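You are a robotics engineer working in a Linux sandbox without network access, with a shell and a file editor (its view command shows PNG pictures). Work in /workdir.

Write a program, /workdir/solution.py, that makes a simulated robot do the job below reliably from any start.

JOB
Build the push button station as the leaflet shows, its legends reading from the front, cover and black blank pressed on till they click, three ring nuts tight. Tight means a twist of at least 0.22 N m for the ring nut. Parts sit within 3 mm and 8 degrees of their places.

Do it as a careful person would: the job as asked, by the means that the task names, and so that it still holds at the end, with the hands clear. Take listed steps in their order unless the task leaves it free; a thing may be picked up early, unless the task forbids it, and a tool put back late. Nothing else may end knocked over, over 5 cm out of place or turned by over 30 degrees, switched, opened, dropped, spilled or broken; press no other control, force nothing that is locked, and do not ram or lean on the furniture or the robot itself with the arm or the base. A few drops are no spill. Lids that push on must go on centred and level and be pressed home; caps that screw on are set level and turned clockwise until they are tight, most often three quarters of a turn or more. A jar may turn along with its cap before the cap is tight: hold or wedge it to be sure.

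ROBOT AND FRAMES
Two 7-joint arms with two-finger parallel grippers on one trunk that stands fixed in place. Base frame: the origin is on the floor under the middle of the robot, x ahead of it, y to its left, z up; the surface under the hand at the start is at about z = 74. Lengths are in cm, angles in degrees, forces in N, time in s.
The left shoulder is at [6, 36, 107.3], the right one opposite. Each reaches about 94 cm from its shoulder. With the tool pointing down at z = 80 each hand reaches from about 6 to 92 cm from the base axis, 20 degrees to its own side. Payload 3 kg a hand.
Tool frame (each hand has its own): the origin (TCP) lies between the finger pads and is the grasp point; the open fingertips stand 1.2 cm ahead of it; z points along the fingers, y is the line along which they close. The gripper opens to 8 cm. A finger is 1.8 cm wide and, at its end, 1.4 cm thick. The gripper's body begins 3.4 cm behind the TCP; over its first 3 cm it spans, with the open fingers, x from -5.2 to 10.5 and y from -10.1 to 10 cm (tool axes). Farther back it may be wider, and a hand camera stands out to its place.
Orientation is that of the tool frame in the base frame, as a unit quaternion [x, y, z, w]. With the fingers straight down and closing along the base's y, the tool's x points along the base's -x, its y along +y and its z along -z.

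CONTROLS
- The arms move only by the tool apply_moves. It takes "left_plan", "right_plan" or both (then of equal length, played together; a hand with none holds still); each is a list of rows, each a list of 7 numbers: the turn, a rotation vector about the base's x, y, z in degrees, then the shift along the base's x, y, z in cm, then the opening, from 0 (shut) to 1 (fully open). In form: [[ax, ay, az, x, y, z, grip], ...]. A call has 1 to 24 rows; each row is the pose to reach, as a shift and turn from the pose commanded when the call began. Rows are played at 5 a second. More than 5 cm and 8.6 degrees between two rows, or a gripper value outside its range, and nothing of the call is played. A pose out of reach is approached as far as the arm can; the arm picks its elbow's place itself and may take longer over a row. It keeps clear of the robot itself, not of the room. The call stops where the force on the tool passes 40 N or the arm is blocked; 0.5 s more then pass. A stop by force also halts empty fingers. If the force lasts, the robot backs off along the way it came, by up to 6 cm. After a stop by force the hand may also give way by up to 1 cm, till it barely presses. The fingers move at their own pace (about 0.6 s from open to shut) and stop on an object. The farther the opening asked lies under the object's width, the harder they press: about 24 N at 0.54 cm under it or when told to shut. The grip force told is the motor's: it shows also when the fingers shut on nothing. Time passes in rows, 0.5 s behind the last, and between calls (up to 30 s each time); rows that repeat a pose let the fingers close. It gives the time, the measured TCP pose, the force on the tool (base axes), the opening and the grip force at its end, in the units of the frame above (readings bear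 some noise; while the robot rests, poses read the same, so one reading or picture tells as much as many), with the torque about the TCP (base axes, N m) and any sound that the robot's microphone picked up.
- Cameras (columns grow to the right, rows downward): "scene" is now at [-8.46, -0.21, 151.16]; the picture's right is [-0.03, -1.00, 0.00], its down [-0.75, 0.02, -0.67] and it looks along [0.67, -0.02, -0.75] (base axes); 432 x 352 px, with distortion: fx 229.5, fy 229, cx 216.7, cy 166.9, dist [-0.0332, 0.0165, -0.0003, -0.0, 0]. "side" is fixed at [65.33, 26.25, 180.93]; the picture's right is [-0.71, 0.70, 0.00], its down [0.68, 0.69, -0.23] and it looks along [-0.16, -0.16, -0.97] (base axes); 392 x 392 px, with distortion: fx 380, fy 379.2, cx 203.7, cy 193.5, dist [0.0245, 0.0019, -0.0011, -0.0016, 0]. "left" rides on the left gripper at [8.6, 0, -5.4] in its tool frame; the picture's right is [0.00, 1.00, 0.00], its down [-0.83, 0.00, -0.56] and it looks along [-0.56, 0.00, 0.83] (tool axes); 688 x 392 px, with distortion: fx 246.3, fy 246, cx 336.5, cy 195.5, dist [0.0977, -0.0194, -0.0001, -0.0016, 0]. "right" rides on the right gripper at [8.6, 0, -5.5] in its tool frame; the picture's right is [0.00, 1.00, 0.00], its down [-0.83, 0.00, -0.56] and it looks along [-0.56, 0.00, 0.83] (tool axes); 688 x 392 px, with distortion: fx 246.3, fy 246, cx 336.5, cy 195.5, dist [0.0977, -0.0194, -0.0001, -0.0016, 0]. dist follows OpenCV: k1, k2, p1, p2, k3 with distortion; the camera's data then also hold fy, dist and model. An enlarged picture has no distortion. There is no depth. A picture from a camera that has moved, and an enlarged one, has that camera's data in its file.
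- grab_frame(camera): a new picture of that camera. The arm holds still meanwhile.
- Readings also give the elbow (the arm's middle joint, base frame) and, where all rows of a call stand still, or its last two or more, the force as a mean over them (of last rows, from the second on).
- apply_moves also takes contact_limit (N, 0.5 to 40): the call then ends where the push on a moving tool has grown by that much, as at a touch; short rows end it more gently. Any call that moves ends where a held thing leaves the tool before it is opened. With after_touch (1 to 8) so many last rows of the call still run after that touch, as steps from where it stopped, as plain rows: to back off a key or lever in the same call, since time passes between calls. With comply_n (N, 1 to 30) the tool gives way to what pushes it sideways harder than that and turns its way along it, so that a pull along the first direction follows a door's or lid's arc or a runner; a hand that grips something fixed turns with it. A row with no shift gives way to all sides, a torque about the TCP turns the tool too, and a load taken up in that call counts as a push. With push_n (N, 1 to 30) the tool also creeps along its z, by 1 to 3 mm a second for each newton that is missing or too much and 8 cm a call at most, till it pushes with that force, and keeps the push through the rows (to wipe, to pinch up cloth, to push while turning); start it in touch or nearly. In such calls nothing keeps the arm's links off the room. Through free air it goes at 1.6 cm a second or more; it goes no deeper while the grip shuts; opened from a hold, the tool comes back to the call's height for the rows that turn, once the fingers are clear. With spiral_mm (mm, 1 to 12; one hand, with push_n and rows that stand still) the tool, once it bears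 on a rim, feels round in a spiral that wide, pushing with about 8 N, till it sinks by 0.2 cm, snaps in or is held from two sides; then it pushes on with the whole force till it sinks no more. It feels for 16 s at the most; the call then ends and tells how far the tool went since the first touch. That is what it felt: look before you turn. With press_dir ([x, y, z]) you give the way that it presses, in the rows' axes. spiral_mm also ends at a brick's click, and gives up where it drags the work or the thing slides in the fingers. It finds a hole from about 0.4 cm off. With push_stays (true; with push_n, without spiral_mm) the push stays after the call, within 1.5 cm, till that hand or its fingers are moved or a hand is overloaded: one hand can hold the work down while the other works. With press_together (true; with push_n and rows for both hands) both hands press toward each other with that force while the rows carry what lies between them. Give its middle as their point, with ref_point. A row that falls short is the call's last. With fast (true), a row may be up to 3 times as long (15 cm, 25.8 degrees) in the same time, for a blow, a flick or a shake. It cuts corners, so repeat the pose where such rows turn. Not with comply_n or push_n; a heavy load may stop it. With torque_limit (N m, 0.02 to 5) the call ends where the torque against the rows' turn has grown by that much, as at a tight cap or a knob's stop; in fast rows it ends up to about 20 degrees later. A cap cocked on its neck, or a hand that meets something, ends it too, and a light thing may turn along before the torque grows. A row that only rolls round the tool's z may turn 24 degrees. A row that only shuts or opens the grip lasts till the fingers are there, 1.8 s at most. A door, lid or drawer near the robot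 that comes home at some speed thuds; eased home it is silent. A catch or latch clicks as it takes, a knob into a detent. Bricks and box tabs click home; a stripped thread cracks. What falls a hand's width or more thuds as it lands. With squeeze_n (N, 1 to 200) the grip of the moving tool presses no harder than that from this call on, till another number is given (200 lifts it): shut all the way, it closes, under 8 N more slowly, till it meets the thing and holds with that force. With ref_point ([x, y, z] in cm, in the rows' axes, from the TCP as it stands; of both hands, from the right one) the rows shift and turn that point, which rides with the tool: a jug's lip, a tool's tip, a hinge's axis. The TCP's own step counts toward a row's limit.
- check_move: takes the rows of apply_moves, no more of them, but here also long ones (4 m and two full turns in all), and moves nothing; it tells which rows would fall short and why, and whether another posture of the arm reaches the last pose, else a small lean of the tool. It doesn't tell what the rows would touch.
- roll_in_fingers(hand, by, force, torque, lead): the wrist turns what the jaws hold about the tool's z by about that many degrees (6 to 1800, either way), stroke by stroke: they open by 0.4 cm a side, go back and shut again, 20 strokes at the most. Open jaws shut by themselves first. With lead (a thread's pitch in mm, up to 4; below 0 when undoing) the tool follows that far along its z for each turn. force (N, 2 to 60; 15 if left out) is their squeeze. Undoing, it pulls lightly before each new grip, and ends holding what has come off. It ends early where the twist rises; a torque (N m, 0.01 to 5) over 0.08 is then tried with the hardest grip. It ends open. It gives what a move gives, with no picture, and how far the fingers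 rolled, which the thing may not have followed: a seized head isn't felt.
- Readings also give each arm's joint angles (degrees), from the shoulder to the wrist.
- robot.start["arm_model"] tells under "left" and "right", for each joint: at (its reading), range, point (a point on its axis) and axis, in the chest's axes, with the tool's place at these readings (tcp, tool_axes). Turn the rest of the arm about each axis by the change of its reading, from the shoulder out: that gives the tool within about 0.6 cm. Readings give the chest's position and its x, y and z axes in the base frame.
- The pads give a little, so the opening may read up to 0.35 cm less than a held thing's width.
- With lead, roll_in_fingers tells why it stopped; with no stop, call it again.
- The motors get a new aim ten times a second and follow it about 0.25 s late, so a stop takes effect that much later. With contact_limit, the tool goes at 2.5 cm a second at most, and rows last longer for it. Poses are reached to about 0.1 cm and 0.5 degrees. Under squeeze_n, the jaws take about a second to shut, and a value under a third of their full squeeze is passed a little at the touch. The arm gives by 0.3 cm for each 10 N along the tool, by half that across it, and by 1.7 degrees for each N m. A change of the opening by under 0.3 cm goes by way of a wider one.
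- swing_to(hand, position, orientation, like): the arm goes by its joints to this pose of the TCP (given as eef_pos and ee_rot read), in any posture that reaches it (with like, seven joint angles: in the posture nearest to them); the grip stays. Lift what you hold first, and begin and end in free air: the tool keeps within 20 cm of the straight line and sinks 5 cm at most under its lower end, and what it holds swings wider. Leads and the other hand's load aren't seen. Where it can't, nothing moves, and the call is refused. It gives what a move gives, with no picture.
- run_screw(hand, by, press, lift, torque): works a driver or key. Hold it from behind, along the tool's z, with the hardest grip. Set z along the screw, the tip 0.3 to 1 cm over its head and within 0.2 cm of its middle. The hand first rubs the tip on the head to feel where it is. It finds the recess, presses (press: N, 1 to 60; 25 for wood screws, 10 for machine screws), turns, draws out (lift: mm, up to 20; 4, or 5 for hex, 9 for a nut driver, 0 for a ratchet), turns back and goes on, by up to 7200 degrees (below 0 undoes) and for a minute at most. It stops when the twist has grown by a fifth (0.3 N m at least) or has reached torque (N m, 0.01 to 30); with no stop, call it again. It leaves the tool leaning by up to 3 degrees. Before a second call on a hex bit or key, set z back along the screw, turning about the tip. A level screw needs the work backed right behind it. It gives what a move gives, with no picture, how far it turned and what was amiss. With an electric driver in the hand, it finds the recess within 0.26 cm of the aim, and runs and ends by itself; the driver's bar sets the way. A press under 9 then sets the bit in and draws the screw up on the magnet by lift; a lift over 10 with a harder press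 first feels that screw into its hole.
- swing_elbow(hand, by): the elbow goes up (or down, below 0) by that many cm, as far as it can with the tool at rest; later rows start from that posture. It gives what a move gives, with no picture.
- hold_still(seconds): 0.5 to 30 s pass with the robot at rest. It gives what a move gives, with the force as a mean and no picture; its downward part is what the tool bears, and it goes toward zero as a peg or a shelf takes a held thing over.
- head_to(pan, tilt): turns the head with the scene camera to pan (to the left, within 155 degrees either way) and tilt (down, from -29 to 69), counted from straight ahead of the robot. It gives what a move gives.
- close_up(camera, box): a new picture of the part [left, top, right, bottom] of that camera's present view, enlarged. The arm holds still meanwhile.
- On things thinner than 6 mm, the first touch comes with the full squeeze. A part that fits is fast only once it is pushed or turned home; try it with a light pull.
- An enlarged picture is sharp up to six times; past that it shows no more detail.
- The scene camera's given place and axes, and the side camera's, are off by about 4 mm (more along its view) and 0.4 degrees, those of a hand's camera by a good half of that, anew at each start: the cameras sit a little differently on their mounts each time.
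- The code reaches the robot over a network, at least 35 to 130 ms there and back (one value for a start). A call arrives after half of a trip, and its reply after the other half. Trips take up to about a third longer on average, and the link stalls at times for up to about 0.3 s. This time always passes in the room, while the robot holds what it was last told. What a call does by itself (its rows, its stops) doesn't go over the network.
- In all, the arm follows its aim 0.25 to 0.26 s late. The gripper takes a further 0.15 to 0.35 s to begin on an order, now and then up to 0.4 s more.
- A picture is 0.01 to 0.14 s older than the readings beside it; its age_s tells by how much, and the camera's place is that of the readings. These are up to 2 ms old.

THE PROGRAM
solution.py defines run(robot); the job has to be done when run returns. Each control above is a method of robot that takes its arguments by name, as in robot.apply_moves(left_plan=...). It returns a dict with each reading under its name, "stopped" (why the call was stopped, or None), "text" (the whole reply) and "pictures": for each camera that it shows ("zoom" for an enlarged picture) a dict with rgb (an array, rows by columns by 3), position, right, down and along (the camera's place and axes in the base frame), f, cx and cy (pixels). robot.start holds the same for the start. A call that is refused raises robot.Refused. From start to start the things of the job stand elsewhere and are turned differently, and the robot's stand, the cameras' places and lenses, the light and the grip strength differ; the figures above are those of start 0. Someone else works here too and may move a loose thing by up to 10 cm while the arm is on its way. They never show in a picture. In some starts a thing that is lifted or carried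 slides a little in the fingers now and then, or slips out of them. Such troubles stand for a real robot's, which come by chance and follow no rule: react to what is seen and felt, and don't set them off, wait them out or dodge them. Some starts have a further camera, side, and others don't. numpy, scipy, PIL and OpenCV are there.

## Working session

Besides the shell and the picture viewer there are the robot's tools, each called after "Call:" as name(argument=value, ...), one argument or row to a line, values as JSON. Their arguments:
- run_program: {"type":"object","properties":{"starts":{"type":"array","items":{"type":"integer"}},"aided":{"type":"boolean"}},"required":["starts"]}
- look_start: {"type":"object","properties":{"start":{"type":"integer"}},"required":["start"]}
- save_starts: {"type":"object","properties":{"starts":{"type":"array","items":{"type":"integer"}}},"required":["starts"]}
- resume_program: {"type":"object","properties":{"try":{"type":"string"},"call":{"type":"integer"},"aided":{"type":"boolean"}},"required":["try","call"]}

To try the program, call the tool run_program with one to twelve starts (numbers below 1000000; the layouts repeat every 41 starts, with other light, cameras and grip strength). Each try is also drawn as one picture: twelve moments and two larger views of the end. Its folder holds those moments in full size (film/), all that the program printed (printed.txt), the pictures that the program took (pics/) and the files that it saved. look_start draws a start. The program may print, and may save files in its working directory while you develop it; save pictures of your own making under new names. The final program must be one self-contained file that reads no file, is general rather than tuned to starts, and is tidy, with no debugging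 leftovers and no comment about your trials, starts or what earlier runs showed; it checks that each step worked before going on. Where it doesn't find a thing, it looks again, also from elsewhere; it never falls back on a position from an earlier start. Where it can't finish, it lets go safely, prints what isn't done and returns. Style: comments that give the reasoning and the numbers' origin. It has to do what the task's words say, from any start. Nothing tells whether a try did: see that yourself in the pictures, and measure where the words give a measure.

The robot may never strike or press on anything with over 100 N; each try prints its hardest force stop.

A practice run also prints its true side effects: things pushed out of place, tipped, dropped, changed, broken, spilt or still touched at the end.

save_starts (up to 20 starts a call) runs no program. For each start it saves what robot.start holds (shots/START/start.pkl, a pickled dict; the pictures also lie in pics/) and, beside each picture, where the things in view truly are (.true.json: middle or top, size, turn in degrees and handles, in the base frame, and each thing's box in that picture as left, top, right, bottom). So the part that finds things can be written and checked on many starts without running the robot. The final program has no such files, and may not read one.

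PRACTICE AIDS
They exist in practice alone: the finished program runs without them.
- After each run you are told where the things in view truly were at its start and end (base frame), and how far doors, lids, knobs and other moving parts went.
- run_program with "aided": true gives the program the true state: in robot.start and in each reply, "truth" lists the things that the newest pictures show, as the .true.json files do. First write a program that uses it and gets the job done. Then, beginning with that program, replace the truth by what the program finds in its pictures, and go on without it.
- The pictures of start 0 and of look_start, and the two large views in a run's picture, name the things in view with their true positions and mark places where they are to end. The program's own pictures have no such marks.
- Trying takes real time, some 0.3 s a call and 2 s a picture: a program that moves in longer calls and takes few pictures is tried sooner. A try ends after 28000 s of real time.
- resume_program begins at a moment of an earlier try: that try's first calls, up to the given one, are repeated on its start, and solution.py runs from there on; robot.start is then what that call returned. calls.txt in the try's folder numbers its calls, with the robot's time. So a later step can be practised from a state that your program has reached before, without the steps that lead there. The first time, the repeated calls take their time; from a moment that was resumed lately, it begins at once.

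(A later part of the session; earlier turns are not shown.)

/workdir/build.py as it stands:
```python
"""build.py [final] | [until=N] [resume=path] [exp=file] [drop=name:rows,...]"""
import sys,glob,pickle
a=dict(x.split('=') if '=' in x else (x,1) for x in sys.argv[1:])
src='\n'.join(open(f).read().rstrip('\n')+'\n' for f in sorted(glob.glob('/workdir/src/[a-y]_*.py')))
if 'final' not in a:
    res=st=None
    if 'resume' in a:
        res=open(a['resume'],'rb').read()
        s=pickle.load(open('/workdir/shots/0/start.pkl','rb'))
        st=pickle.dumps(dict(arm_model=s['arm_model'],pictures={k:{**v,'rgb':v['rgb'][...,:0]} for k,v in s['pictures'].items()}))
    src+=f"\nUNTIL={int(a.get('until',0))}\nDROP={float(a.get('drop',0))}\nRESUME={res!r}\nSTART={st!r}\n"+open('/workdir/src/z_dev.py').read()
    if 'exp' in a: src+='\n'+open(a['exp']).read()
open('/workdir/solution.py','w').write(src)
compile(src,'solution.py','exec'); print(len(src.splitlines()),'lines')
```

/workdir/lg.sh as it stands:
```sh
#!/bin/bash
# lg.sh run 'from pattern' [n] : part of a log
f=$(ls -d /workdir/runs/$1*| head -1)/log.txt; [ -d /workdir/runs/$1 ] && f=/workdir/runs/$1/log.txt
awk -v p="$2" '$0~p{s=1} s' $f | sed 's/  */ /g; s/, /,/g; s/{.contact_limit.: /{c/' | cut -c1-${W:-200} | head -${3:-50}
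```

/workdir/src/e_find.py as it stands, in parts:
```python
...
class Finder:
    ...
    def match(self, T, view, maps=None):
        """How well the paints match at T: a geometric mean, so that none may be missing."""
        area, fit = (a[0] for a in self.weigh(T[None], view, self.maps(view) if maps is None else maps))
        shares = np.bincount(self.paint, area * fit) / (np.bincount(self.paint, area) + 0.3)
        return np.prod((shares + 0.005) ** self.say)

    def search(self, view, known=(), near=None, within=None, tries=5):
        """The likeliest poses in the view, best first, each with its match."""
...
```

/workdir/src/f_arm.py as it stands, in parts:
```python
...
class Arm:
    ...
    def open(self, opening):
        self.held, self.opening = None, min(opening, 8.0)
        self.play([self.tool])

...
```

```bash
cd /workdir && python3 build.py && cat src/g_cell.py
```

```text
2261 lines

# ---------------------------------------------------------------- what stands where

# Shadows and like colours hide up to half of a part's edges, while a chance fit meets about a fifth.
SEEN = 0.22         # least score of a sighting, and least share of its edges that a part shows
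FAINT = 0.07        # least score of a sighting from afar that is worth a closer look
SURE = 0.36         # least score of a sighting that is acted on
OVER_ALL = 84.0     # 2 cm over a standing operator, wherever someone may have put it
BY_EASE = sorted(SHAPES, key=lambda name: (SHAPES[name] is NUT, -SHAPES[name].radius))


def best_fit(shape, others, views, likely, spread, axes=np.eye(4)):
    """Measures from the likely pose and spread; the others have to fit clearly better to be believed."""
    narrow = measure(shape, likely[0], views, likely[1], axes)
    wide = max((measure(shape, T, views, spread, axes) for T in others), key=lambda fit: fit[1])
    return wide if wide[1] > 1.1 * narrow[1] else narrow


def attitudes(leans):
    """The tool pointing down at many yaws and these leans: the angles and the poses."""
    yaws, leans = np.reshape(np.meshgrid(range(-180, 180, 15), leans), (2, -1))
    return yaws, leans, spin(yaws) @ pose(turn=np.outer(leans, (0, 1, 0))) @ DOWN


class Cell:
    """Keeps the places of all things up to date, and the hands clear of them."""

    def __init__(self, robot):
        self.robot = Link(robot)
        self.arms = [Arm(self.robot, side) for side in ('left', 'right')]
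        self.places = {}                    # poses of the leaflet, the box and the loose parts
        self.built = ()                     # names of the parts in their seats
        self.clutter = np.zeros((0, 3))     # points on large things that are no part of the kit
        self.rails = np.zeros((0, 3))       # points on the rails near the part that was last looked at
        self.engaged = set()                # parts that a catch or thread holds: lifting one would wreck the rest
        self.strayed = set()                # parts that may lie anyhow, after a setback
        self.suspects = set()               # operators that may have been knocked out of their seats
        self.bench, self.board, self.vacant = None, None, None      # plans of table top, board and bare board
        self.head_error = np.zeros(3)       # by how much the head camera misplaces things

    def seat(self, name):
        return self.places['box'] @ SEATS[name]

    def on_seat(self, name, within):
        """Whether a part that is not yet fastened lies in or just over its seat."""
        if name not in SEATS:
            return False
        off = (self.places[name] - self.seat(name))[:3, 3]
        return norm(off * (1, 1, 0.3)) < within and tilt(self.places[name]) < 25 * within

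    def things(self, *but):
        """(shape, pose) of all that is known and in no hand."""
        poses = {**self.places, **{name: self.seat(name) for name in self.built}}
        return [(SHAPES[name], T) for name, T in poses.items() if name not in (*but, *(arm.held for arm in self.arms))]

    def attend(self, name, *views):
        """Tells the views what may hide this thing; gives its shape, for the box with all that is built into it."""
        for view in views:
            view.blockers = view.hand + self.things(name, *self.built * (name == 'box'))
        return station_shape(self.built) if name == 'box' else SHAPES[name]

    def obstacles(self, *but):
        return np.concatenate([self.rails] + [apply(T, shape.points) for shape, T in self.things(*but)])

    # ------------------------------------------------------------ keeping clear

    def clearance(self, arm, T, opening, points, floor=BOARD):
        """The least gap between the hand at T and the points or the bench."""
        local = apply(inv(T), points)
        near = np.r_[local[(abs(local - (0, 0, -12)) < (15, 15, 20)).all(1)], [(0, 0, 99)]]
        wrist = arm.wrist(T)
        body = min(HAND.distance(near).min(), HAND.lowest(T) - BOARD,
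                   min(norm(points - wrist, axis=1).min(initial=99), wrist[2] - BOARD) - 7)
        tips = fingers(round(opening, 1))
        return min(body - 0.3, tips.distance(near).min(), 5 * (tips.lowest(T) - floor) + 0.3)

    def crowding(self, arm, T, opening, points, floor=BOARD):
        """A price for working at T. The clutter's size is a guess, so it forbids nothing."""
        room = self.clearance(arm, T, opening, points, floor)
        if room < 0.05:
            return np.inf
        return 4 * max(1.2 - room, 0) + 4 * np.clip(1 - self.clearance(arm, T, opening, self.clutter, 0), 0, 4)

    def room(self, arm, T, points):
        """The least gap that the hand at T, with what it holds, leaves."""
        room = self.clearance(arm, T, max(arm.opening, arm.width), points, 0)
        if arm.held:
            room = min(room, SHAPES[arm.held].distance(apply(inv(T @ arm.in_hand), points)).min(initial=99))
        return room

    def travel(self, arm, goal):
        """Up, across over all that may stand on the bench, and down."""
        if tilt(arm.tool @ DOWN) > 40 > tilt(goal @ DOWN) and not arm.held and norm((goal - arm.tool)[:2, 3]) > 1:
            # The wrist comes out of a steep lean best at the spot where it went into it.
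            self.travel(arm, at(spin(yaw_and_lean(arm.tool)[0]) @ DOWN, (*arm.tool[:2, 3], OVER_ALL + 4)))
        start, points = arm.tool, np.r_[self.obstacles(), self.clutter]
        load = [(HAND, np.eye(4)), (fingers(8), np.eye(4))] + ([(SHAPES[arm.held], arm.in_hand)] if arm.held else [])

        def over(T, rise, back):
            low = min(shape.lowest(T @ grip) for shape, grip in load)
            inward = unit((arm.shoulder - T[:3, 3]) * (1, 1, 0))
            return pose(back * inward + (0, 0, max(OVER_ALL + rise - low, 0))) @ T

        enough, ways = min(2, self.room(arm, start, points), self.room(arm, goal, points)) - 0.1, []
        for rise, back in sorted(((r, b) for r in range(0, 22, 3) for b in (0, 7, 14)), key=sum):
            via = over(start, rise, back), over(goal, rise, back)
            ways.append((min(self.room(arm, T, points) for T in arm.route(start, *via, goal, step=2.5, turn=12)), via))
            if ways[-1][0] > enough:
                break
        arm.move(*max(ways, key=lambda way: way[0])[1], goal, rest=4)

    def carry(self, arm, goal):
        """Takes the held part round things rather than over them, and no higher than it must."""
        shape, start, points = SHAPES[arm.held], arm.tool, np.r_[self.obstacles(), self.clutter]
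        if np.less(gap(start, goal), (3, 5)).all() and self.room(arm, start, points) > 1:
            return arm.move(goal, rest=4)
        bends = np.random.default_rng(0).normal(size=(400, 2, 3)) * np.linspace(0, 20, 400)[:, None, None] * (1, 1, 0)

        def bent(bends, rows):
            line = np.array([start] + arm.route(start, goal, step=99, turn=999, least=rows))
            share = np.linspace(0, 1, len(line))[:, None]
            return pose(3 * share * (1 - share) * np.c_[1 - share, share] @ bends) @ line

        ways = bent(bends, 12)
        foot = apply(ways @ arm.in_hand, shape.points[::len(shape.points) // 12])[..., :2]
        risk = (8 * np.clip(1 - spatial.cKDTree(points[:, :2]).query(foot, distance_upper_bound=4)[0] / 4, 0, 1)
                + 1 * ~on_plan(self.vacant, foot) + 20 * ~on_plan(self.bench, foot)).max(-1)
        steps = norm(np.diff(ways[..., :2, 3], axis=1), axis=-1)
        cost = (steps * (2 + risk[:, 1:] + risk[:, :-1])).sum(1) / 2 + np.minimum(arm.effort(ways), 99).sum(1)
        best = cost.argmin()
        way = bent(bends[best], min(max(steps[best].max() * 3, len(arm.route(start, goal, turn=7)), 2), 21))
        # A part that slips has to get clear of the fingers before it lands, or it wedges under them.
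        heights = apply(way @ arm.in_hand, shape.corners)[..., 2]
        way[:, 2, 3] += BOARD + np.maximum(2.5 - heights.min(1), np.ptp(heights, axis=1) + 0.5 - fingers(4).lowest(way))
        way[[0, -1]] = start, goal
        for T in way:
            while self.room(arm, T, points) < 1.7 + shape.radius / 8 and T[2, 3] < 110:
                T[2, 3] += 0.7
        way[:, 2, 3] = ndimage.maximum_filter1d(way[:, 2, 3], 3)
        if arm.can_follow(*way, goal):
            arm.move(*way, goal, rest=4)
        else:
            self.travel(arm, goal)

    def straighten(self, arm, goal):
        """Swings an arm that rows have wound up. A swing strays by up to 20 cm, so it begins that high."""
        rise = max(OVER_ALL + 20 - arm.tool[2, 3], 0)
        arm.follow(arm.route(arm.tool, raised(arm.tool, rise), step=2), contact_limit=15)
        arm.swing(goal)

    def park(self, arm):
        if gap(arm.tool, arm.rest)[0] > 5 and arm.contortion < 100:
            with suppress(Setback):
                self.travel(arm, arm.rest)
        if gap(arm.tool, arm.rest)[0] > 5 or arm.contortion > 45:
            self.straighten(arm, arm.rest)

    def reaches(self, arm, *poses):
        """Whether the arm can go through these poses. Only one arm is over the bench at a time."""
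        self.park(self.arms[arm is self.arms[0]])
        return arm.can_follow(*poses)

    # ------------------------------------------------------------ the head camera

    def head_view(self):
        """The bench, put together from three enlargements, with both arms out of the way."""
        for arm in self.arms:
            self.park(arm)
        self.robot.head_to(pan=-3, tilt=52)
        self.robot.hold_still(seconds=0.5)
        size = np.array(self.robot.start['pictures']['scene']['rgb'].shape[1::-1])

        def enlarged(low, high):
            return self.robot.close_up(camera='scene', box=[float(v) for v in (*low, *high)])['pictures']['zoom']

        wide, tiles = enlarged((0, 0), size), []
        for y in (30, -8, -46):
            uv = View(wide).project([(50, y, BOARD), (50, y - 30, BOARD)])
            half = size / size[0] * norm(uv[1] - uv[0])
            middle = np.clip(uv[0], half, size - half)
            tiles.append(enlarged(middle - half, middle + half))
        view = View(stitched(wide, tiles))
        view.camera = pose(-self.head_error) @ view.camera
        return view

    def survey(self):
        """Looks for all things, the plainest first, as what is found masks the rest; gives the view."""
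        view = self.head_view()
        for name in BY_EASE:
            found = sight(SHAPES[name], view, self.things(), tries=7)
            if found and found[0][0] > FAINT:
                self.places[name] = found[0][1]
        self.map_bench(view)
        return view

    def map_bench(self, view):
        self.bench = ndimage.binary_erosion(view.plan(view.bench, TABLE) > 0.5, iterations=10)
        self.vacant = ndimage.binary_erosion(ndimage.gaussian_filter(view.plan(view.paints['board'], BOARD), 1) > 0.5,
                                             iterations=3)
        cells = np.argwhere(ndimage.binary_opening(self.vacant, iterations=3))
        outline = cv2.convexHull(cells[:, ::-1].astype(np.int32))
        self.board = cv2.fillConvexPoly(np.zeros(self.vacant.shape, np.uint8), outline, 1) > 0
        # A column over the bench may be filled as far up as the picture shows no bench behind it.
        filled = (1 - view.paints['ground']) * (1 - view.paints['metal']) * (1 - view.paints['white']) > 0.5
        filled &= ~ndimage.binary_dilation(view.covered(self.things()), iterations=6)
        filled = cv2.morphologyEx(filled.astype(np.uint8), cv2.MORPH_CLOSE, np.ones((5, 5)))
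        filled = cv2.morphologyEx(filled, cv2.MORPH_OPEN, np.ones((21, 21))) * view.bench
        levels = np.arange(TABLE + 1, TABLE + 16, 2)
        columns = np.cumprod([view.plan(filled, z) > 0.5 for z in levels], axis=0)[:, ::4, ::4]
        level, i, j = np.nonzero(columns)
        self.clutter = np.c_[PLAN[::4, ::4][i, j], levels[level]]

    # ------------------------------------------------------------ the hand cameras

    def go_over(self, options, opening, rise, but=None):
        """Of (price, arm, pose), goes `rise` over the best that has room and is in reach; gives arm and pose."""
        points = self.obstacles(but)
        options = [(cost + self.crowding(arm, T, opening, points), arm, T) for cost, arm, T in cheapest(options, 200)]
        for _, arm, T in cheapest(options, 12):
            if self.reaches(arm, raised(T, rise)):
                self.travel(arm, raised(T, rise))
                return arm, T
        raise Setback('no hand gets there')

    def go_and_face(self, arms, point, distance, yaw=0, lean=0):
        """Aims a hand camera at the point, from as near to this yaw and lean as can be; gives the arm."""
        yaws, leans, turned = attitudes((-30, -15, 0, 15, 30))
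        wish, options = abs(wrapped(yaws - yaw)) / 20 + abs(leans - lean) / 6, []
        for rank, arm in enumerate(arms):
            poses = at(turned, point - turned[:, :3, :3] @ apply(arm.mount, (0, 0, distance)) - (0, 0, 1))
            options += [(cost + 4 * rank, arm, T) for cost, T in zip(wish + arm.effort(poses), poses)]
        return self.go_over(options, 8, 1)[0]

    def handiest(self, *points):
        """The arms, that one first which best reaches all these points."""
        poses = pose(np.array(points) + (0, 0, 4))
        return sorted(self.arms, key=lambda arm: abs(norm(arm.wrist(poses @ DOWN) - arm.shoulder, axis=1) - 44).max()
                      + 3 * (gap(arm.tool, arm.rest)[0] < 5))

    def spot(self, name, view):
        """Looks on the bench for a thing, around its last place; gives the score, 0 if it isn't there."""
        shape = self.attend(name, view)
        point = apply(self.places[name], shape.middle)
        found = sight(shape, view, view.blockers, self.places[name])
        found.sort(key=lambda f: norm(apply(f[1], shape.middle) - point) / 50 - f[0])
        if not found or found[0][0] < SEEN:
            return 0
        score, self.places[name] = found[0]
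        return score

    def hunt(self, name, arm, views):
        """Looks from two more sides for a part that may lie anyhow; true if it is there."""
        shape, last = SHAPES[name], self.places[name]
        starts = [last] + ([self.places[name]] if self.spot(name, views[0]) else [])
        point = np.r_[apply(last, shape.middle)[:2], BOARD + 3]
        for turn in (105, -105):
            with suppress(Setback):
                self.go_and_face([arm], point, 23 + shape.radius / 2, yaw_and_lean(views[0].tool)[0] + turn)
                views.append(arm.picture(point + (10 + shape.radius) * np.r_[np.eye(3), -np.eye(3)] * (1, 1, 0.3)))
        for view in views:
            self.see_station(view)
        self.attend(name, *views)
        levels = np.where(ndimage.binary_dilation(self.board, iterations=3), BOARD, TABLE)
        twins = [apply(T, shape.middle) for other, T in self.things(name) if other is shape]
        if name in self.engaged:
            self.places[name], quality = measure(shape, last, views, (0.2, 0.2, 0.4, 4, 4, 20 if shape is NUT else 2))
            if quality > 1.5 * SEEN:
                return True
        for score, T in hunter(shape).hunt(views, self.things(name), point, levels, starts):
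            if score > SURE and all(norm(apply(T, shape.middle) - twin) > 1 for twin in twins):
                # A nut has no wrong side.
                self.places[name] = T @ shape.over if shape is NUT and tilt(T) > 90 else T
                return True
        return False

    def leads(self, name):
        """Where a thing may be: its last place, what the head sees, what the hands see from high up, its seat."""
        def sightings(view):
            shape = self.attend(name, view)
            return [T for score, T in sight(shape, view, view.blockers, tries=7)[:2] if score > FAINT]

        if name in self.places:
            yield self.places[name]
        yield from sightings(self.head_view())
        middle = np.r_[PLAN[self.board].mean(0), BOARD]
        for arm, yaw in product(self.arms, (0, 120)):
            with suppress(Setback):
                self.go_and_face([arm], middle + (0, 22 * arm.sign, 0), 36, -yaw * arm.sign)
                yield from sightings(arm.picture())
        if name in self.strayed:
            yield self.seat(name)

    def locate(self, name, arms=None):
        """Finds a thing with a hand camera; gives the arm and its views."""
        shape, last, searched = SHAPES[name], self.places.get(name), []
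        for T in self.leads(name):
            point = apply(T, shape.middle)
            if any(norm(point - other) < 5 for other in searched) and name in SEATS:
                continue
            self.places[name] = T
            goal = self.places['box'] @ SEATS.get(name, np.eye(4))
            with suppress(Setback):
                arm = self.go_and_face(arms or self.handiest(point, goal[:3, 3]), point, 19 + shape.radius / 2,
                                       60 * (len(searched) % 2))
                views = [arm.picture()]
                plain = name not in self.strayed and self.spot(name, views[0]) > (SURE if name in SEATS else 0)
                if plain or name in SEATS and self.hunt(name, arm, views):
                    self.see_rails(name, views)
                    self.places[name] = resolved(shape, self.places[name], views)
                    return arm, views
            del self.places[name]
            if name == 'box' and last is not None:
                self.places[name] = last            # the seats need a frame
            searched.append(point)
        raise Setback(f'the {name} is not to be seen')

    def see_rails(self, name, views):
        """The rails near a part: wood on the board, where both their foot and their top would show it."""
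        spots = np.mgrid[-8:8:0.2, -8:8:0.2, 0:1].reshape(3, -1).T + (*self.places[name][:2, 3], BOARD)
        found = np.zeros(len(spots), bool)
        for view in views:
            wood = view.paints['wood'] * ~view.covered(view.hand + self.things())
            found |= (sample(wood, view.project(spots + [[(0, 0, 0.15)], [(0, 0, 0.75)]])) > 0.5).all(0)
        spots = spots[found & on_plan(self.board, spots)]
        self.rails = np.r_[spots + (0, 0, 0.4), spots + (0, 0, 0.85)]

    def see_neighbours(self, name, view):
        """The head camera's places are too rough for the gaps between the parts, and may be out of date."""
        for other in self.places.keys() & SEATS.keys() - {name}:
            shape, T = SHAPES[other], self.places[other]
            point = apply(T, shape.middle)
            if norm(point - self.places[name][:3, 3]) < 14 and view.inside(view.project([point]), 30).all():
                self.attend(other, view)
                T, quality = measure(shape, T, [view], (0.5, 0.5, 0.3, 1, 1, 10))
                if quality > 2 * SEEN:
                    self.places[other] = T
                elif not view.hidden(point[None]).any():
                    self.spot(other, view)

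    def calibrate(self, arm):
        """Finds how the camera sits on its mount: the box has to be at one place in all views."""
        views = self.locate('box', [arm])[1]
        box = self.places['box']
        for yaw, lean in ((-75, 0), (0, 30), (75, 0)):
            self.go_and_face([arm], apply(box, BOX.middle), 20, yaw, lean)
            views.append(arm.picture(apply(box, BOX.corners)))
        self.attend('box', *views)

        def places(x, view):
            return nudged(box, (x[0], x[1], 0, 0, 0, x[2])), view.given @ pose(x[3:6], x[6:])

        # The mount's spread is the one that the robot's description gives.
        x, quality = align(BOX, views, places, (0.3, 0.3, 0.5, 0.25, 0.25, 0.45, 0.3, 0.3, 0.3))
        if quality < 2 * SEEN:
            raise Setback(f'the views of the {arm.side} camera disagree')
        self.places['box'], arm.correction = places(x, views[0])[0], pose(x[3:6], x[6:])

    def see_station(self, view):
        """Measures the station anew, as it slides at a touch; false if it is not about where it was."""
        shape = self.attend('box', view)
        T, quality = measure(shape, self.places['box'], [view], (0.25, 0.25, 0.03, 0.01, 0.01, 1.5))
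        if quality > 1.5 * SEEN:
            self.places['box'] = at(T, (*T[:2, 3], BOARD))
        return quality > 1.5 * SEEN

    def recheck(self):
        """A mishap may have shoved the station or, till the cover is on, knocked an operator out of its socket."""
        before = self.places['box']
        view, = self.locate('box')[1]
        for name in self.engaged & self.places.keys():
            self.places[name] = self.places['box'] @ inv(before) @ self.places[name]
        for name in self.built if 'cover' not in (*self.built, *self.engaged) else ():
            T, quality = measure(self.attend(name, view), self.seat(name), [view], (0.1, 0.1, 0.05, 1, 1, 2))
            if quality < 2 * SEEN or not np.less(gap(T, self.seat(name)), (0.3, 4)).all():
                self.suspects.add(name)


def cheapest(options, count):
    return sorted((option for option in options if option[0] < np.inf), key=lambda option: option[0])[:count]
```

Call:
run_program(
  starts=[30],
  aided=true,
)

```text
start 30: the program ran to its end; ended at 850 s after 496 calls; force stops 0; side effects: none; picture: runs/043_start30/film.png
truly, at the start (base frame, cm): white button operator middle [33.3, 12.7, 78.3], turned -35.0 degrees; white legend plate middle [34.0, -43.0, 75.9], turned -90.0 degrees; green button operator middle [66.6, -17.9, 77.4], turned 171.0 degrees; green legend plate middle [34.0, -50.0, 75.9], turned -90.0 degrees; red button operator middle [33.7, -22.6, 78.3], turned 172.0 degrees; red legend plate middle [34.0, -36.0, 75.9], turned -90.0 degrees; station cover middle [54.8, -18.0, 76.5], turned -90.0 degrees; ring nut middle [45.0, -37.5, 75.4], turned -90.0 degrees; ring nut middle [50.0, -43.7, 75.4], turned -90.0 degrees; ring nut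 middle [45.0, -49.9, 75.4], turned -90.0 degrees; black hole blank middle [53.6, 2.8, 75.7], turned -117.0 degrees; station box middle [43.0, -17.0, 76.8], turned -90.0 degrees; green kit board middle [44.0, -18.0, 75.0], turned -90.0 degrees; blue work shirt middle [56.7, -67.7, 78.4]
truly, at the end (base frame, cm): white button operator middle [42.6, -8.2, 79.0], turned 179.0 degrees; white legend plate middle [43.2, -8.2, 79.9], turned -92.0 degrees; green button operator middle [42.6, -14.7, 79.0], turned 180.0 degrees; green legend plate middle [43.2, -14.7, 79.9], turned -89.0 degrees; red button operator middle [42.6, -21.3, 79.0], turned 179.0 degrees; red legend plate middle [43.2, -21.2, 79.9], turned -90.0 degrees; station cover middle [43.0, -18.0, 79.1], turned -90.0 degrees; ring nut middle [42.6, -14.7, 80.6], turned 169.0 degrees; ring nut middle [42.6, -8.2, 80.6], turned -100.0 degrees; ring nut middle [42.6, -21.3, 80.6], turned -147.0 degrees; black hole blank middle [42.6, -27.7, 79.9], turned 157.0 degrees; blue work shirt middle [56.7, -67.7, 78.4]
The station is built.
t 849.6 wall 731
```

```bash
cd /workdir && cat > tmp/cmp.py <<'E'
import sys,difflib,re
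def rd(p):
    L=[l.split() for l in open(f'runs/{p}/calls.txt')]
    out=[];t0=0
    for n,t,_,name in L:
        out.append((int(n),float(t),name,float(t)-t0));t0=float(t)
    return out
a,b=rd(sys.argv[1]),rd(sys.argv[2])
log={}
for l in open(f'runs/{sys.argv[2]}/log.txt'):
    m=re.match(r'\[(\d+) ',l)
    if m and re.search(r'\]\s+\S+\.\S+ [lr] \d+',l): log[int(m[1])]=re.sub(r'\s+',' ',l.split(']',1)[1])[:70]
key=lambda c:(c[2],round(c[3]/1.5) if c[2]=='apply_moves' else 0)
sm=difflib.SequenceMatcher(None,[key(c) for c in a],[key(c) for c in b],autojunk=False)
for op,i1,i2,j1,j2 in sm.get_opcodes():
    if op=='equal':continue
    A=a[i1:i2];B=b[j1:j2]
    if len(A)==len(B) and all(x[2]==y[2] and abs(x[3]-y[3])<0.6 for x,y in zip(A,B)):continue
    print(op,'A',[(x[0],x[2][:5],round(x[3],1)) for x in A][:6],len(A),'B',[(x[0],x[2][:5],round(x[3],1)) for x in B][:4],len(B),'|',log.get(b[min(j1,len(b)-1)][0],''))
E
python3 tmp/cmp.py 042_start30 043_start30 | cut -c1-330 | head -60; ls runs/042_start30/film runs/042_start30/pics | head -40
```

```text
replace A [(59, 'apply', 17.7)] 1 B [(59, 'apply', 1.8), (60, 'apply', 3.3)] 2 |  lower.press r 6 {'push_n': 5, 'press_dir': [0, 0, -1]} [42.57 -8.11 8
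insert A [] 0 B [(76, 'apply', 1.0), (77, 'apply', 0.9), (78, 'apply', 1.0), (79, 'apply', 1.5)] 4 |  grip.settle r 2 [ 66.6 -17.73 79.11] y80.6 l0.2 F [-0.6, 1.0, -0.1] T
delete A [(88, 'apply', 3.2)] 1 B [] 0 |  let_go.open r 1 [ 42.63 -14.7 80.69] y89.6 l0.6 F [0.3, 0.0, 0.6] Tz 
insert A [] 0 B [(98, 'apply', 0.7), (99, 'swing', 6.0)] 2 |  park.straighten r 1 {'contact_limit': 15} [ 28.88 -62.98 105.39] y0.1
replace A [(116, 'apply', 2.1), (117, 'apply', 1.7), (118, 'apply', 18.4)] 3 B [(122, 'apply', 3.7)] 1 |  lower.feel l 14 {'contact_limit': 4} [ 42.66 -21.27 80.51] y-89.7 l0.
insert A [] 0 B [(141, 'apply', 1.5)] 1 |  lift.feel r 5 {'contact_limit': 8} [ 54.89 -17.88 79.95] y90.2 l0.2 F
insert A [] 0 B [(152, 'apply', 1.8), (153, 'apply', 1.7)] 2 |  lower.feel r 23 {'contact_limit': 4} [ 42.98 -18.02 82.23] y90.0 l0.3
delete A [(148, 'apply', 2.5)] 1 B [] 0 |  let_go.open r 1 [ 43.01 -17.94 80.04] y89.8 l1.1 F [0.1, -0.5, -0.2] 
insert A [] 0 B [(164, 'close', 0.0), (165, 'apply', 1.2), (166, 'apply', 2.3), (167, 'apply', 0.9)] 62 | 
delete A [(176, 'apply', 1.1), (177, 'apply', 1.8), (178, 'apply', 1.3), (179, 'close', 0.1), (180, 'check', 0.3), (181, 'apply', 4.0)] 58 B [] 0 |  let_go.open l 1 [ 43.38 -21.26 81.41] y179.8 l0.3 F [0.1, 0.2, 0.3] T
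insert A [] 0 B [(268, 'apply', 1.0), (269, 'apply', 0.9)] 2 |  lower.settle r 2 [42.49 -8.23 83.23] y45.9 l0.7 F [0.2, -0.1, -0.2] T
delete A [(263, 'apply', 1.0), (264, 'apply', 0.9), (265, 'apply', 1.0)] 3 B [] 0 |  roll_back.settle r 2 [42.67 -8.18 81.59] y122.4 l0.4 F [0.3, -0.9, -1
insert A [] 0 B [(291, 'apply', 2.0), (292, 'apply', 5.3), (293, 'apply', 1.2), (294, 'apply', 3.7)] 6 |  screw.shut r 1 {'squeeze_n': 10} [42.6 -8.23 81.68] y138.8 l0.2 F [0.
delete A [(285, 'apply', 0.9), (286, 'apply', 2.2), (287, 'apply', 4.7), (288, 'apply', 1.5), (289, 'apply', 3.7)] 5 B [] 0 |  roll_back.settle r 2 [42.59 -8.25 81.66] y123.3 l0.4 F [-0.4, -0.5, -
delete A [(301, 'apply', 1.5)] 1 B [] 0 |  tighten.turn r 1 [42.68 -8.24 81.69] y-6.5 l0.3 F [-2.7, -1.8, 0.2] T
delete A [(304, 'apply', 0.7)] 1 B [] 0 |  tighten.turn r 1 [42.67 -8.25 81.69] y-9.3 l0.3 F [-0.2, -0.3, -0.3] 
delete A [(306, 'apply', 0.7)] 1 B [] 0 |  tighten.turn r 1 [42.67 -8.24 81.69] y-10.6 l0.3 F [1.8, -2.1, -3.5] 
insert A [] 0 B [(315, 'apply', 2.4)] 1 |  let_go.open r 1 [42.69 -8.18 81.76] y-11.1 l0.3 F [0.1, -0.1, -0.1] T
delete A [(322, 'apply', 0.9), (323, 'apply', 1.0), (324, 'apply', 1.3), (325, 'apply', 1.6)] 4 B [] 0 | 
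insert A [] 0 B [(340, 'apply', 1.8), (341, 'apply', 1.7)] 2 |  lower.feel r 13 {'contact_limit': 4} [ 42.48 -14.63 82.81] y0.3 l0.6 
replace A [(345, 'apply', 3.8)] 1 B [(351, 'apply', 3.7), (352, 'apply', 1.0)] 2 |  screw.roll_back r 16 {'torque_limit': 0.2} [ 42.63 -14.81 81.67] y95.
delete A [(350, 'apply', 0.9)] 1 B [] 0 |  screw.shut r 1 {'squeeze_n': 10} [ 42.53 -14.8 81.71] y99.7 l0.6 F [-
insert A [] 0 B [(368, 'apply', 0.9), (369, 'apply', 2.0)] 2 |  roll_back.settle r 2 [ 42.54 -14.69 81.69] y91.7 l0.1 F [-0.5, 0.1, -
replace A [(367, 'apply', 8.1)] 1 B [(375, 'apply', 2.0), (376, 'apply', 6.3), (377, 'apply', 1.3), (378, 'apply', 0.7)] 6 |  screw.shut r 1 {'squeeze_n': 10} [ 42.53 -14.7 81.69] y95.8 l0.2 F [0
insert A [] 0 B [(390, 'apply', 0.7)] 1 |  tighten.turn r 1 [ 42.62 -14.66 81.68] y-53.5 l0.1 F [2.8, -0.8, 3.2]
delete A [(378, 'apply', 0.7)] 1 B [] 0 |  tighten.turn r 1 [ 42.62 -14.66 81.68] y-56.3 l0.1 F [1.2, -0.8, 4.0]
replace A [(405, 'apply', 3.3)] 1 B [(418, 'apply', 8.6)] 1 |  lower.press r 6 {'push_n': 5, 'press_dir': [0, 0, -1], 'spiral_mm': 2
insert A [] 0 B [(433, 'apply', 5.6), (434, 'apply', 1.1), (435, 'apply', 3.8)] 3 |  screw.turn r 24 {'squeeze_n': 10, 'torque_limit': 0.1} [ 42.55 -21.18
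delete A [(432, 'apply', 5.4), (433, 'apply', 1.6), (434, 'apply', 3.7), (435, 'apply', 1.0), (436, 'apply', 1.9)] 5 B [] 0 |  screw.turn r 24 {'squeeze_n': 10, 'torque_limit': 0.1} [ 42.48 -21.27
delete A [(438, 'apply', 1.2)] 1 B [] 0 |  tighten.shut r 1 {'squeeze_n': 200} [ 42.48 -21.26 81.61] y5.2 l0.3 F
insert A [] 0 B [(455, 'apply', 0.8)] 1 |  tighten.turn r 1 [ 42.47 -21.25 81.6 ] y-3.4 l0.5 F [3.4, -0.5, -0.4]
insert A [] 0 B [(489, 'apply', 2.6)] 1 |  lower.press r 6 {'push_n': 5, 'press_dir': [0, 0, -1], 'spiral_mm': 2
runs/042_start30/film:
00_0s.png
01_33s.png
02_75s.png
03_99s.png
04_160s.png
05_199s.png
06_293s.png
07_366s.png
08_500s.png
09_623s.png
10_811s.png
11_864s.png

runs/042_start30/pics:
000_left.json
000_left.png
000_right.json
000_right.png
000_scene.json
000_scene.png
000_side.json
000_side.png
006_zoom.json
006_zoom.png
007_zoom.json
007_zoom.png
008_zoom.json
008_zoom.png
009_zoom.json
009_zoom.png
015_zoom.json
015_zoom.png
019_zoom.json
019_zoom.png
022_zoom.json
022_zoom.png
026_zoom.json
026_zoom.png
033_zoom.json
```

```bash
cd /workdir && sed -n '50,64p;110,123p' runs/042_start30/calls.txt | tr '\n' ';'; echo; grep -h "spiral_mm" runs/0{2,3,4}*/log.txt | wc -l;  grep -H "spiral_mm" runs/0{2,3,4}*/log.txt | sed 's/  */ /g; s/{.push_n.*spiral_mm.: 2}//' | cut -c1-260 | tail -40
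```

```text
50 89.7 s close_up;51 90.8 s apply_moves;52 93.8 s apply_moves;53 94.8 s apply_moves;54 95.7 s apply_moves;55 96.7 s apply_moves;56 97.6 s apply_moves;57 99.4 s apply_moves;58 101.2 s apply_moves;59 118.9 s apply_moves;60 120.9 s apply_moves;61 122.4 s apply_moves;62 123.8 s apply_moves;63 123.9 s close_up;64 124.2 s check_move;110 197.5 s apply_moves;111 198.5 s apply_moves;112 199.4 s apply_moves;113 200.4 s apply_moves;114 201.3 s apply_moves;115 202.3 s apply_moves;116 204.4 s apply_moves;117 206.1 s apply_moves;118 224.5 s apply_moves;119 226.4 s apply_moves;120 228.0 s apply_moves;121 229.4 s apply_moves;122 229.5 s close_up;123 235.2 s apply_moves;
215
runs/035_start94/log.txt:[268 486s] lower.press l 6  [43.24 5.19 81.21] y179.9 l1.6 F [0.1, 0.4, 1.1] Tz -0.01 w 4.35 STOP row 6 (left hand): it sank and bears again, or is held from two sides {'the left tool went since the first touch': [0.01, -0.07, -0.93], 
runs/035_start95/log.txt:[652 1352s] lower.press l 6  [52.63 5.18 80.65] y-90.9 l0.3 F [0.5, -0.4, 0.1] Tz 0.0 w 2.96 STOP row 6 (left hand): it sank and bears again, or is held from two sides {'the left tool went since the first touch': [-0.03, -0.08, -0.93]}
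runs/035_start95/log.txt:[682 1393s] lower.press l 6  [52.63 -1.35 80.58] y-91.1 l0.8 F [0.0, -1.0, 0.0] Tz -0.01 w 2.93 STOP row 6 (left hand): it sank and bears again, or is held from two sides {'the left tool went since the first touch': [0.0, -0.01, -0.89]
runs/035_start96/log.txt:[137 227s] lower.press r 6  [47.94 -8.11 80.16] y90.3 l0.4 F [-1.2, 1.5, -4.5] Tz -0.02 w 5.59 STOP row 6 (right hand): it sank and bears again, or is held from two sides {'the right tool went since the first touch': [-0.04, 0.0, -0.1]
runs/035_start96/log.txt:[332 588s] lower.press r 6  [47.46 -4.73 81.78] y45.6 l1.0 F [0.8, -0.7, 1.0] Tz 0.03 w 3.7 STOP row 6 (right hand): it sank and bears again, or is held from two sides {'the right tool went since the first touch': [0.02, 0.13, 0.02]}
runs/035_start96/log.txt:[412 738s] lower.press r 6  [ 47.59 -11.26 81.78] y0.7 l1.3 F [-0.4, -0.1, 0.7] Tz 0.0 w 3.74 STOP row 6 (right hand): it sank and bears again, or is held from two sides {'the right tool went since the first touch': [0.14, -0.04, 0.02]
runs/036_start100/log.txt:[160 293s] lower.press r 6  [ 58. -17.97 80.09] y-90.2 l2.3 F [1.9, 0.7, -2.1] Tz -0.07 w 5.59 STOP row 6 (right hand): it sank and bears again, or is held from two sides {'the right tool went since the first touch': [-0.05, -0.03, -1
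runs/036_start101/log.txt:[153 264s] lower.press r 6  [42.94 -7.86 80.18] y89.6 l0.5 F [0.6, -1.4, -5.4] Tz -0.06 w 5.59 STOP row 6 (right hand): it sank and bears again, or is held from two sides {'the right tool went since the first touch': [-0.02, -0.07, -0
runs/036_start123/log.txt:[117 235s] lower.press l 6  [52.49 0.27 80.93] y-0.5 l31.3 F [0.3, -0.7, -1.6] Tz 0.0 w 2.94 STOP row 6 (left hand): it sank and bears again, or is held from two sides {'the left tool went since the first touch': [-0.01, -0.06, -0.98]
runs/036_start123/log.txt:[145 279s] lower.press l 6  [52.56 -6.23 80.77] y-90.6 l0.6 F [0.0, -0.3, 1.1] Tz 0.0 w 2.95 STOP row 6 (left hand): it sank and bears again, or is held from two sides {'the left tool went since the first touch': [-0.11, -0.09, -0.93]
runs/036_start123/log.txt:[175 331s] lower.press r 6  [52.98 -3.06 80.11] y89.6 l2.4 F [1.5, 2.4, -2.6] Tz 0.06 w 5.6 STOP row 6 (right hand): it sank and bears again, or is held from two sides {'the right tool went since the first touch': [0.03, 0.11, -0.71],
runs/036_start123/log.txt:[346 622s] lower.press r 6  [52.55 0.21 81.82] y44.7 l0.6 F [0.0, 0.7, 0.1] Tz 0.0 w 3.73 STOP row 6 (right hand): it sank and bears again, or is held from two sides {'the right tool went since the first touch': [0.11, 0.11, -1.01]}
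runs/036_start123/log.txt:[467 877s] lower.press r 6  [52.56 -6.15 81.86] y-0.3 l0.7 F [0.1, 0.5, 1.0] Tz -0.01 w 3.75 STOP row 6 (right hand): it sank and bears again, or is held from two sides {'the right tool went since the first touch': [0.05, 0.01, -0.91]
runs/036_start124/log.txt:[110 225s] lower.press l 6  [47.62 0.08 80.77] y-90.8 l1.6 F [1.0, 2.1, -1.6] Tz 0.05 w 2.96 {'the left tool went since the first touch': [-0.05, -0.21, 0.13]}
runs/036_start124/log.txt:[140 278s] lower.press r 6  [47.46 -6.22 80.73] y88.9 l1.8 F [0.6, -0.2, -0.9] Tz 0.0 w 2.92 STOP row 6 (right hand): it sank and bears again, or is held from two sides {'the right tool went since the first touch': [-0.09, -0.38, -1.1
runs/036_start124/log.txt:[569 1097s] lower.press l 6  [ 47.43 -12.77 81.18] y179.8 l0.7 F [-0.4, 0.0, -0.2] Tz 0.03 w 3.61 STOP row 6 (left hand): it sank and bears again, or is held from two sides {'the left tool went since the first touch': [-0.1, -0.02, -0
runs/036_start125/log.txt:[112 206s] lower.press l 6  [ 47.62 -11.27 80.62] y-91.1 l1.2 F [-0.4, -1.2, 0.3] Tz 0.0 w 2.96 STOP row 6 (left hand): it sank and bears again, or is held from two sides {'the left tool went since the first touch': [-0.05, 0.02, -0.9
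runs/036_start125/log.txt:[141 257s] lower.press r 6  [48.01 -8.05 80.04] y89.8 l1.1 F [1.0, 1.0, -2.5] Tz 0.02 w 5.59 STOP row 6 (right hand): it sank and bears again, or is held from two sides {'the right tool went since the first touch': [0.03, -0.04, -0.16
runs/036_start125/log.txt:[405 837s] lower.press r 6  [47.96 -4.86 81.24] y-1.1 l3.1 F [0.4, 0.2, 0.6] Tz -0.01 w 4.36 STOP row 6 (right hand): it sank and bears again, or is held from two sides {'the right tool went since the first touch': [-0.1, -0.2, -0.01]
runs/036_start127/log.txt:[58 123s] lower.press l 6  [52.64 11.76 80.63] y-3.1 l0.6 F [0.2, -0.2, 0.6] Tz 0.1 w 2.93 {'the left tool went since the first touch': [0.05, 0.05, 0.07]}
runs/036_start97/log.txt:[58 104s] lower.press r 6  [42.63 6.78 80.55] y179.2 l0.3 F [1.1, -0.1, 1.1] Tz -0.03 w 2.93 STOP row 6 (right hand): it sank and bears again, or is held from two sides {'the right tool went since the first touch': [-0.06, -0.02, -0.92
runs/036_start97/log.txt:[143 240s] lower.press r 6  [42.98 -2.91 80.14] y89.7 l3.0 F [2.7, 1.5, -8.6] Tz -0.23 w 5.56 STOP row 6 (right hand): it sank and bears again, or is held from two sides {'the right tool went since the first touch': [-0.05, -0.11, -2.1
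runs/036_start97/log.txt:[260 437s] lower.press r 6  [42.63 6.77 81.84] y134.2 l0.9 F [-1.0, -0.7, 0.6] Tz -0.01 w 3.76 STOP row 6 (right hand): it sank and bears again, or is held from two sides {'the right tool went since the first touch': [-0.12, 0.06, -0.9
runs/036_start97/log.txt:[357 633s] lower.press r 6  [42.63 0.25 81.85] y134.5 l1.0 F [0.0, 1.1, 0.6] Tz 0.0 w 3.74 STOP row 6 (right hand): it sank and bears again, or is held from two sides {'the right tool went since the first touch': [0.03, -0.01, -0.9]}
runs/036_start98/log.txt:[214 390s] lower.press r 6  [ 43. -18.05 80.13] y90.0 l0.6 F [0.1, 0.5, -2.7] Tz -0.02 w 5.59 STOP row 6 (right hand): it sank and bears again, or is held from two sides {'the right tool went since the first touch': [-0.05, -0.01, -0.1
runs/037_start129/log.txt:[163 276s] lower.press r 6  [ 42.97 -12.98 80.74] y90.2 l2.0 F [0.0, 1.8, -3.5] Tz -0.15 w 5.58 STOP row 6 (right hand): it sank and bears again, or is held from two sides {'the right tool went since the first touch': [0.07, 0.11, -1.
runs/037_start131/log.txt:[165 276s] lower.press l 6  [53. -7.97 80.04] y-90.2 l0.8 F [0.9, -1.4, -3.2] Tz -0.04 w 5.61 STOP row 6 (left hand): it sank and bears again, or is held from two sides {'the left tool went since the first touch': [-0.04, 0.05, -0.11]
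runs/037_start137/log.txt:[88 162s] lower.press l 6  [47.61 -4.76 80.63] y-89.6 l1.1 F [1.7, 0.6, 3.6] Tz -0.02 w 2.93 {'the left tool went since the first touch': [0.01, -0.04, 0.01]}
runs/038_start130/log.txt:[89 150s] lower.press r 6  [47.61 -8.22 80.61] y-0.1 l0.3 F [0.5, -0.6, 0.8] Tz 0.01 w 2.93 STOP row 6 (right hand): it sank and bears again, or is held from two sides {'the right tool went since the first touch': [0.09, -0.03, -0.97]
runs/038_start130/log.txt:[118 203s] lower.press r 6  [ 47.61 -14.72 80.64] y-1.9 l0.4 F [1.8, -1.6, 3.8] Tz 0.06 w 2.94 {'the right tool went since the first touch': [0.05, -0.04, -0.01]}
runs/038_start134/log.txt:[137 226s] lower.press l 6  [ 47.69 -11.33 80.64] y-90.0 l0.5 F [0.7, -0.1, 1.5] Tz 0.02 w 2.93 STOP row 6 (left hand): it sank and bears again, or is held from two sides {'the left tool went since the first touch': [-0.02, -0.03, -0.
runs/041_start20/log.txt:[141 237s] lower.press r 6  [ 42.94 -17.92 80.07] y89.8 l5.3 F [1.3, 1.7, -4.5] Tz 0.02 w 5.62 STOP row 6 (right hand): it sank and bears again, or is held from two sides {'the right tool went since the first touch': [-0.06, 0.1, -1.19
runs/041_start20/log.txt:[366 647s] lower.press r 6  [ 42.52 -14.76 81.77] y0.3 l0.7 F [0.2, -0.9, 0.8] Tz -0.05 w 3.72 STOP row 6 (right hand): it sank and bears again, or is held from two sides {'the right tool went since the first touch': [0.05, -0.03, -0.9
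runs/041_start24/log.txt:[181 323s] lower.press r 6  [58. -7.87 80.15] y89.8 l5.5 F [-0.2, 1.6, -2.9] Tz 0.15 w 5.56 STOP row 6 (right hand): it sank and bears again, or is held from two sides {'the right tool went since the first touch': [-0.11, 0.14, -1.34],
runs/043_start30/log.txt:[60 106s] lower.press r 6  [42.59 -8.18 80.64] y0.8 l0.3 F [0.4, 1.4, 0.4] Tz 0.0 w 2.94 STOP row 6 (right hand): it sank and bears again, or is held from two sides {'the right tool went since the first touch': [0.05, -0.06, -0.95]}
runs/043_start30/log.txt:[154 250s] lower.press r 6  [ 43.01 -17.94 80.04] y89.8 l1.1 F [0.5, -0.2, -3.1] Tz 0.01 w 5.6 STOP row 6 (right hand): it sank and bears again, or is held from two sides {'the right tool went since the first touch': [-0.02, 0.1, -2.18
runs/043_start30/log.txt:[183 295s] lower.press r 6  [43.23 -8.41 81.46] y-0.9 l20.9 F [0.2, 1.7, 0.3] Tz 0.02 w 4.32 STOP row 6 (right hand): it sank and bears again, or is held from two sides {'the right tool went since the first touch': [0.13, -0.22, 0.03]}
runs/043_start30/log.txt:[342 562s] lower.press r 6  [ 42.54 -14.74 81.79] y0.2 l1.2 F [0.8, -0.3, -0.7] Tz 0.01 w 3.72 STOP row 6 (right hand): it sank and bears again, or is held from two sides {'the right tool went since the first touch': [-0.04, -0.1, -0.9
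runs/043_start30/log.txt:[418 704s] lower.press r 6  [ 42.65 -21.22 81.78] y0.1 l0.5 F [-0.4, 0.2, 0.2] Tz 0.01 w 3.7 STOP row 6 (right hand): it sank and bears again, or is held from two sides {'the right tool went since the first touch': [-0.14, 0.02, 0.01]}
runs/043_start30/log.txt:[489 838s] lower.press r 6  [ 42.54 -27.72 81.11] y-0.2 l0.3 F [0.0, -1.0, 0.2] Tz 0.01 w 3.66 STOP row 6 (right hand): it sank and bears again, or is held from two sides {'the right tool went since the first touch': [-0.05, -0.08, -0.
```

```bash
cd /workdir && W=230 ./lg.sh 043_start30 'INSERT white operator' 22; grep -n "HANDLING" -A12 src/c_parts.py | head -40
```

```text
[45 82s] INSERT white operator (wall 53)
[46 84s] lift.feel r 5 {c8} [33.16 12.84 82.57] y145.2 l0.3 F [-0.1,-0.2,-0.7] Tz -0.03 w 2.94 
[48 90s] carry.move r 24 [42.79 -8.41 86.63] y-0.2 l0.2 F [0.9,-0.2,-1.6] Tz -0.01 w 2.94 
[49 90s] carry.move r 2 [42.59 -8.15 86.67] y0.5 l0.3 F [-0.8,-0.6,-1.2] Tz -0.03 w 2.94 
[50 90s] picture v15 tool differs [-0.01 0.05 -0.01] 0.12
[50 90s] fit#20 best_fit white operator v[15] q0.67 d[-0.01 -0. -0.03] r[ 0. -0.05 0.26] -> [42.54 -8.1 81.58] h0.2 t0.1 err [-0.06 0. -0.02] true y-180.0 t0
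[50 90s] fit#21 wide white operator v[15] q0.69 d[ 0.02 0. -0.36] r[-0.15 -0.22 0.24] -> [42.52 -8.09 81.61] h0.2 t0.2 err [-0.09 0.01 0.01] true y-180.0 t0
[50 90s] fit#22 wide white operator v[15] q0.38 d[0.39 0.02 0.13] r[-0.71 15.14 -0.1 ] -> [41.24 -8.05 80.14] h0.6 t15.2 err [-0.47 0.02 -1.58] true y-180.0 t0
[50 90s] fit#23 see_station box v[15] q0.76 d[-0.05 -0.05 0.01] r[-0. -0. 0.03] -> [ 42.95 -17.95 74.96] h0.1 t0.0 err [-0.05 0.05 0.06] true y-90.0 t0
[51 92s] lower.move r 2 [42.54 -8.16 86.72] y-0.0 l0.6 F [1.1,-0.4,-0.6] Tz 0.01 w 2.94 
[52 95s] lower.feel r 12 {c4} [42.68 -8.01 81.84] y0.5 l0.4 F [-0.4,1.0,-1.1] Tz 0.02 w 2.94 
[53 96s] lower.settle r 2 [42.59 -8.24 81.95] y0.2 l0.5 F [-1.0,-0.1,-1.4] Tz -0.02 w 2.94 
[54 97s] lower.settle r 2 [42.6 -8.21 81.96] y0.2 l0.3 F [0.8,-0.3,-2.0] Tz -0.01 w 2.94 
[55 98s] lower.settle r 2 [42.61 -8.09 82.06] y0.2 l0.3 F [-0.3,0.0,-1.5] Tz -0.03 w 2.94 
[56 99s] lower.settle r 2 [42.62 -8.18 82.04] y0.3 l0.6 F [-0.4,-0.1,-1.1] Tz -0.01 w 2.94 
[57 100s] lower.settle r 2 [42.61 -8.18 82.04] y0.3 l0.6 F [-0.5,0.0,-0.8] Tz 0.03 w 2.94 
[58 101s] lower.feel r 14 {c4} [42.58 -8.11 81.59] y0.3 l0.3 F [1.1,1.2,-0.3] Tz -0.02 w 2.94 STOP row 6 (right hand): contact 
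[59 103s] lower.press r 6 {'push_n': 5,'press_dir': [0,0,-1]} [42.57 -8.11 81.59] y0.3 l0.4 F [2.3,-1.4,5.1] Tz 0.0 w 2.94 
[60 106s] lower.press r 6 {'push_n': 5,'press_dir': [0,0,-1],'spiral_mm': 2} [42.59 -8.18 80.64] y0.8 l0.3 F [0.4,1.4,0.4] Tz 0.0 w 2.94 STOP row 6 (right hand): it sank and bears again,or is held from two sides {'the right tool w
[60 106s] FASTEN white operator right (wall 71)
[61 107s] let_go.open r 1 [42.59 -8.17 80.64] y0.9 l0.3 F [1.1,-0.9,0.1] Tz 0.01 w 3.75 
[62 109s] fasten.let_go r 5 [42.61 -8.23 84.14] y0.8 l0.4 F [0.6,-0.9,-0.5] Tz -0.02 w 3.75 
56:HANDLING = {'operator': Handling(4, 30, 6.0, 1.1, 0.0, (10,)), 'cover': Handling(1, 0, 5.5, 2.3, 0.0, (20, 45)),
57-            'plate': Handling(1, 20, 5.5, 1.8, 0.7, (25, 50)), 'nut': Handling(8, 0, 5.3, 1.5, 0.45, (20, 45)),
58-            'blank': Handling(12, 0, 4.0, 0.75, 0.0, (15, 30))}
59-
60-# Ways to hold a part: turns, slants, width, and the height of the fingertips' lowest corner. That
61-# stays over an operator's flange and over the underside of cover, nut and blank's head. It reaches
62-# past a plate, unless that lies flat on the bench. A slant gains reach, keeps the gripper's body
63-# off a tall neighbour, and stands a lying operator up.
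64-HOLDS = {'operator': [(range(0, 360, 30), (15, 30, 45, 55, 70, 90, 115), 2.98, 3.89)],
65-         'cover': [((90, 270), (), 5.59, 0.6)],
66-         'plate': [((0, 180), (20, 35), 4.4, -0.45), ((0, 180), (20, 35), 4.4, 0.04),
67-                   ((90, 270), (20, 35), 5.11, 0.04)],
68-         'nut': [(range(0, 360, 45), (20, 35), 3.8, 0.18)],
```

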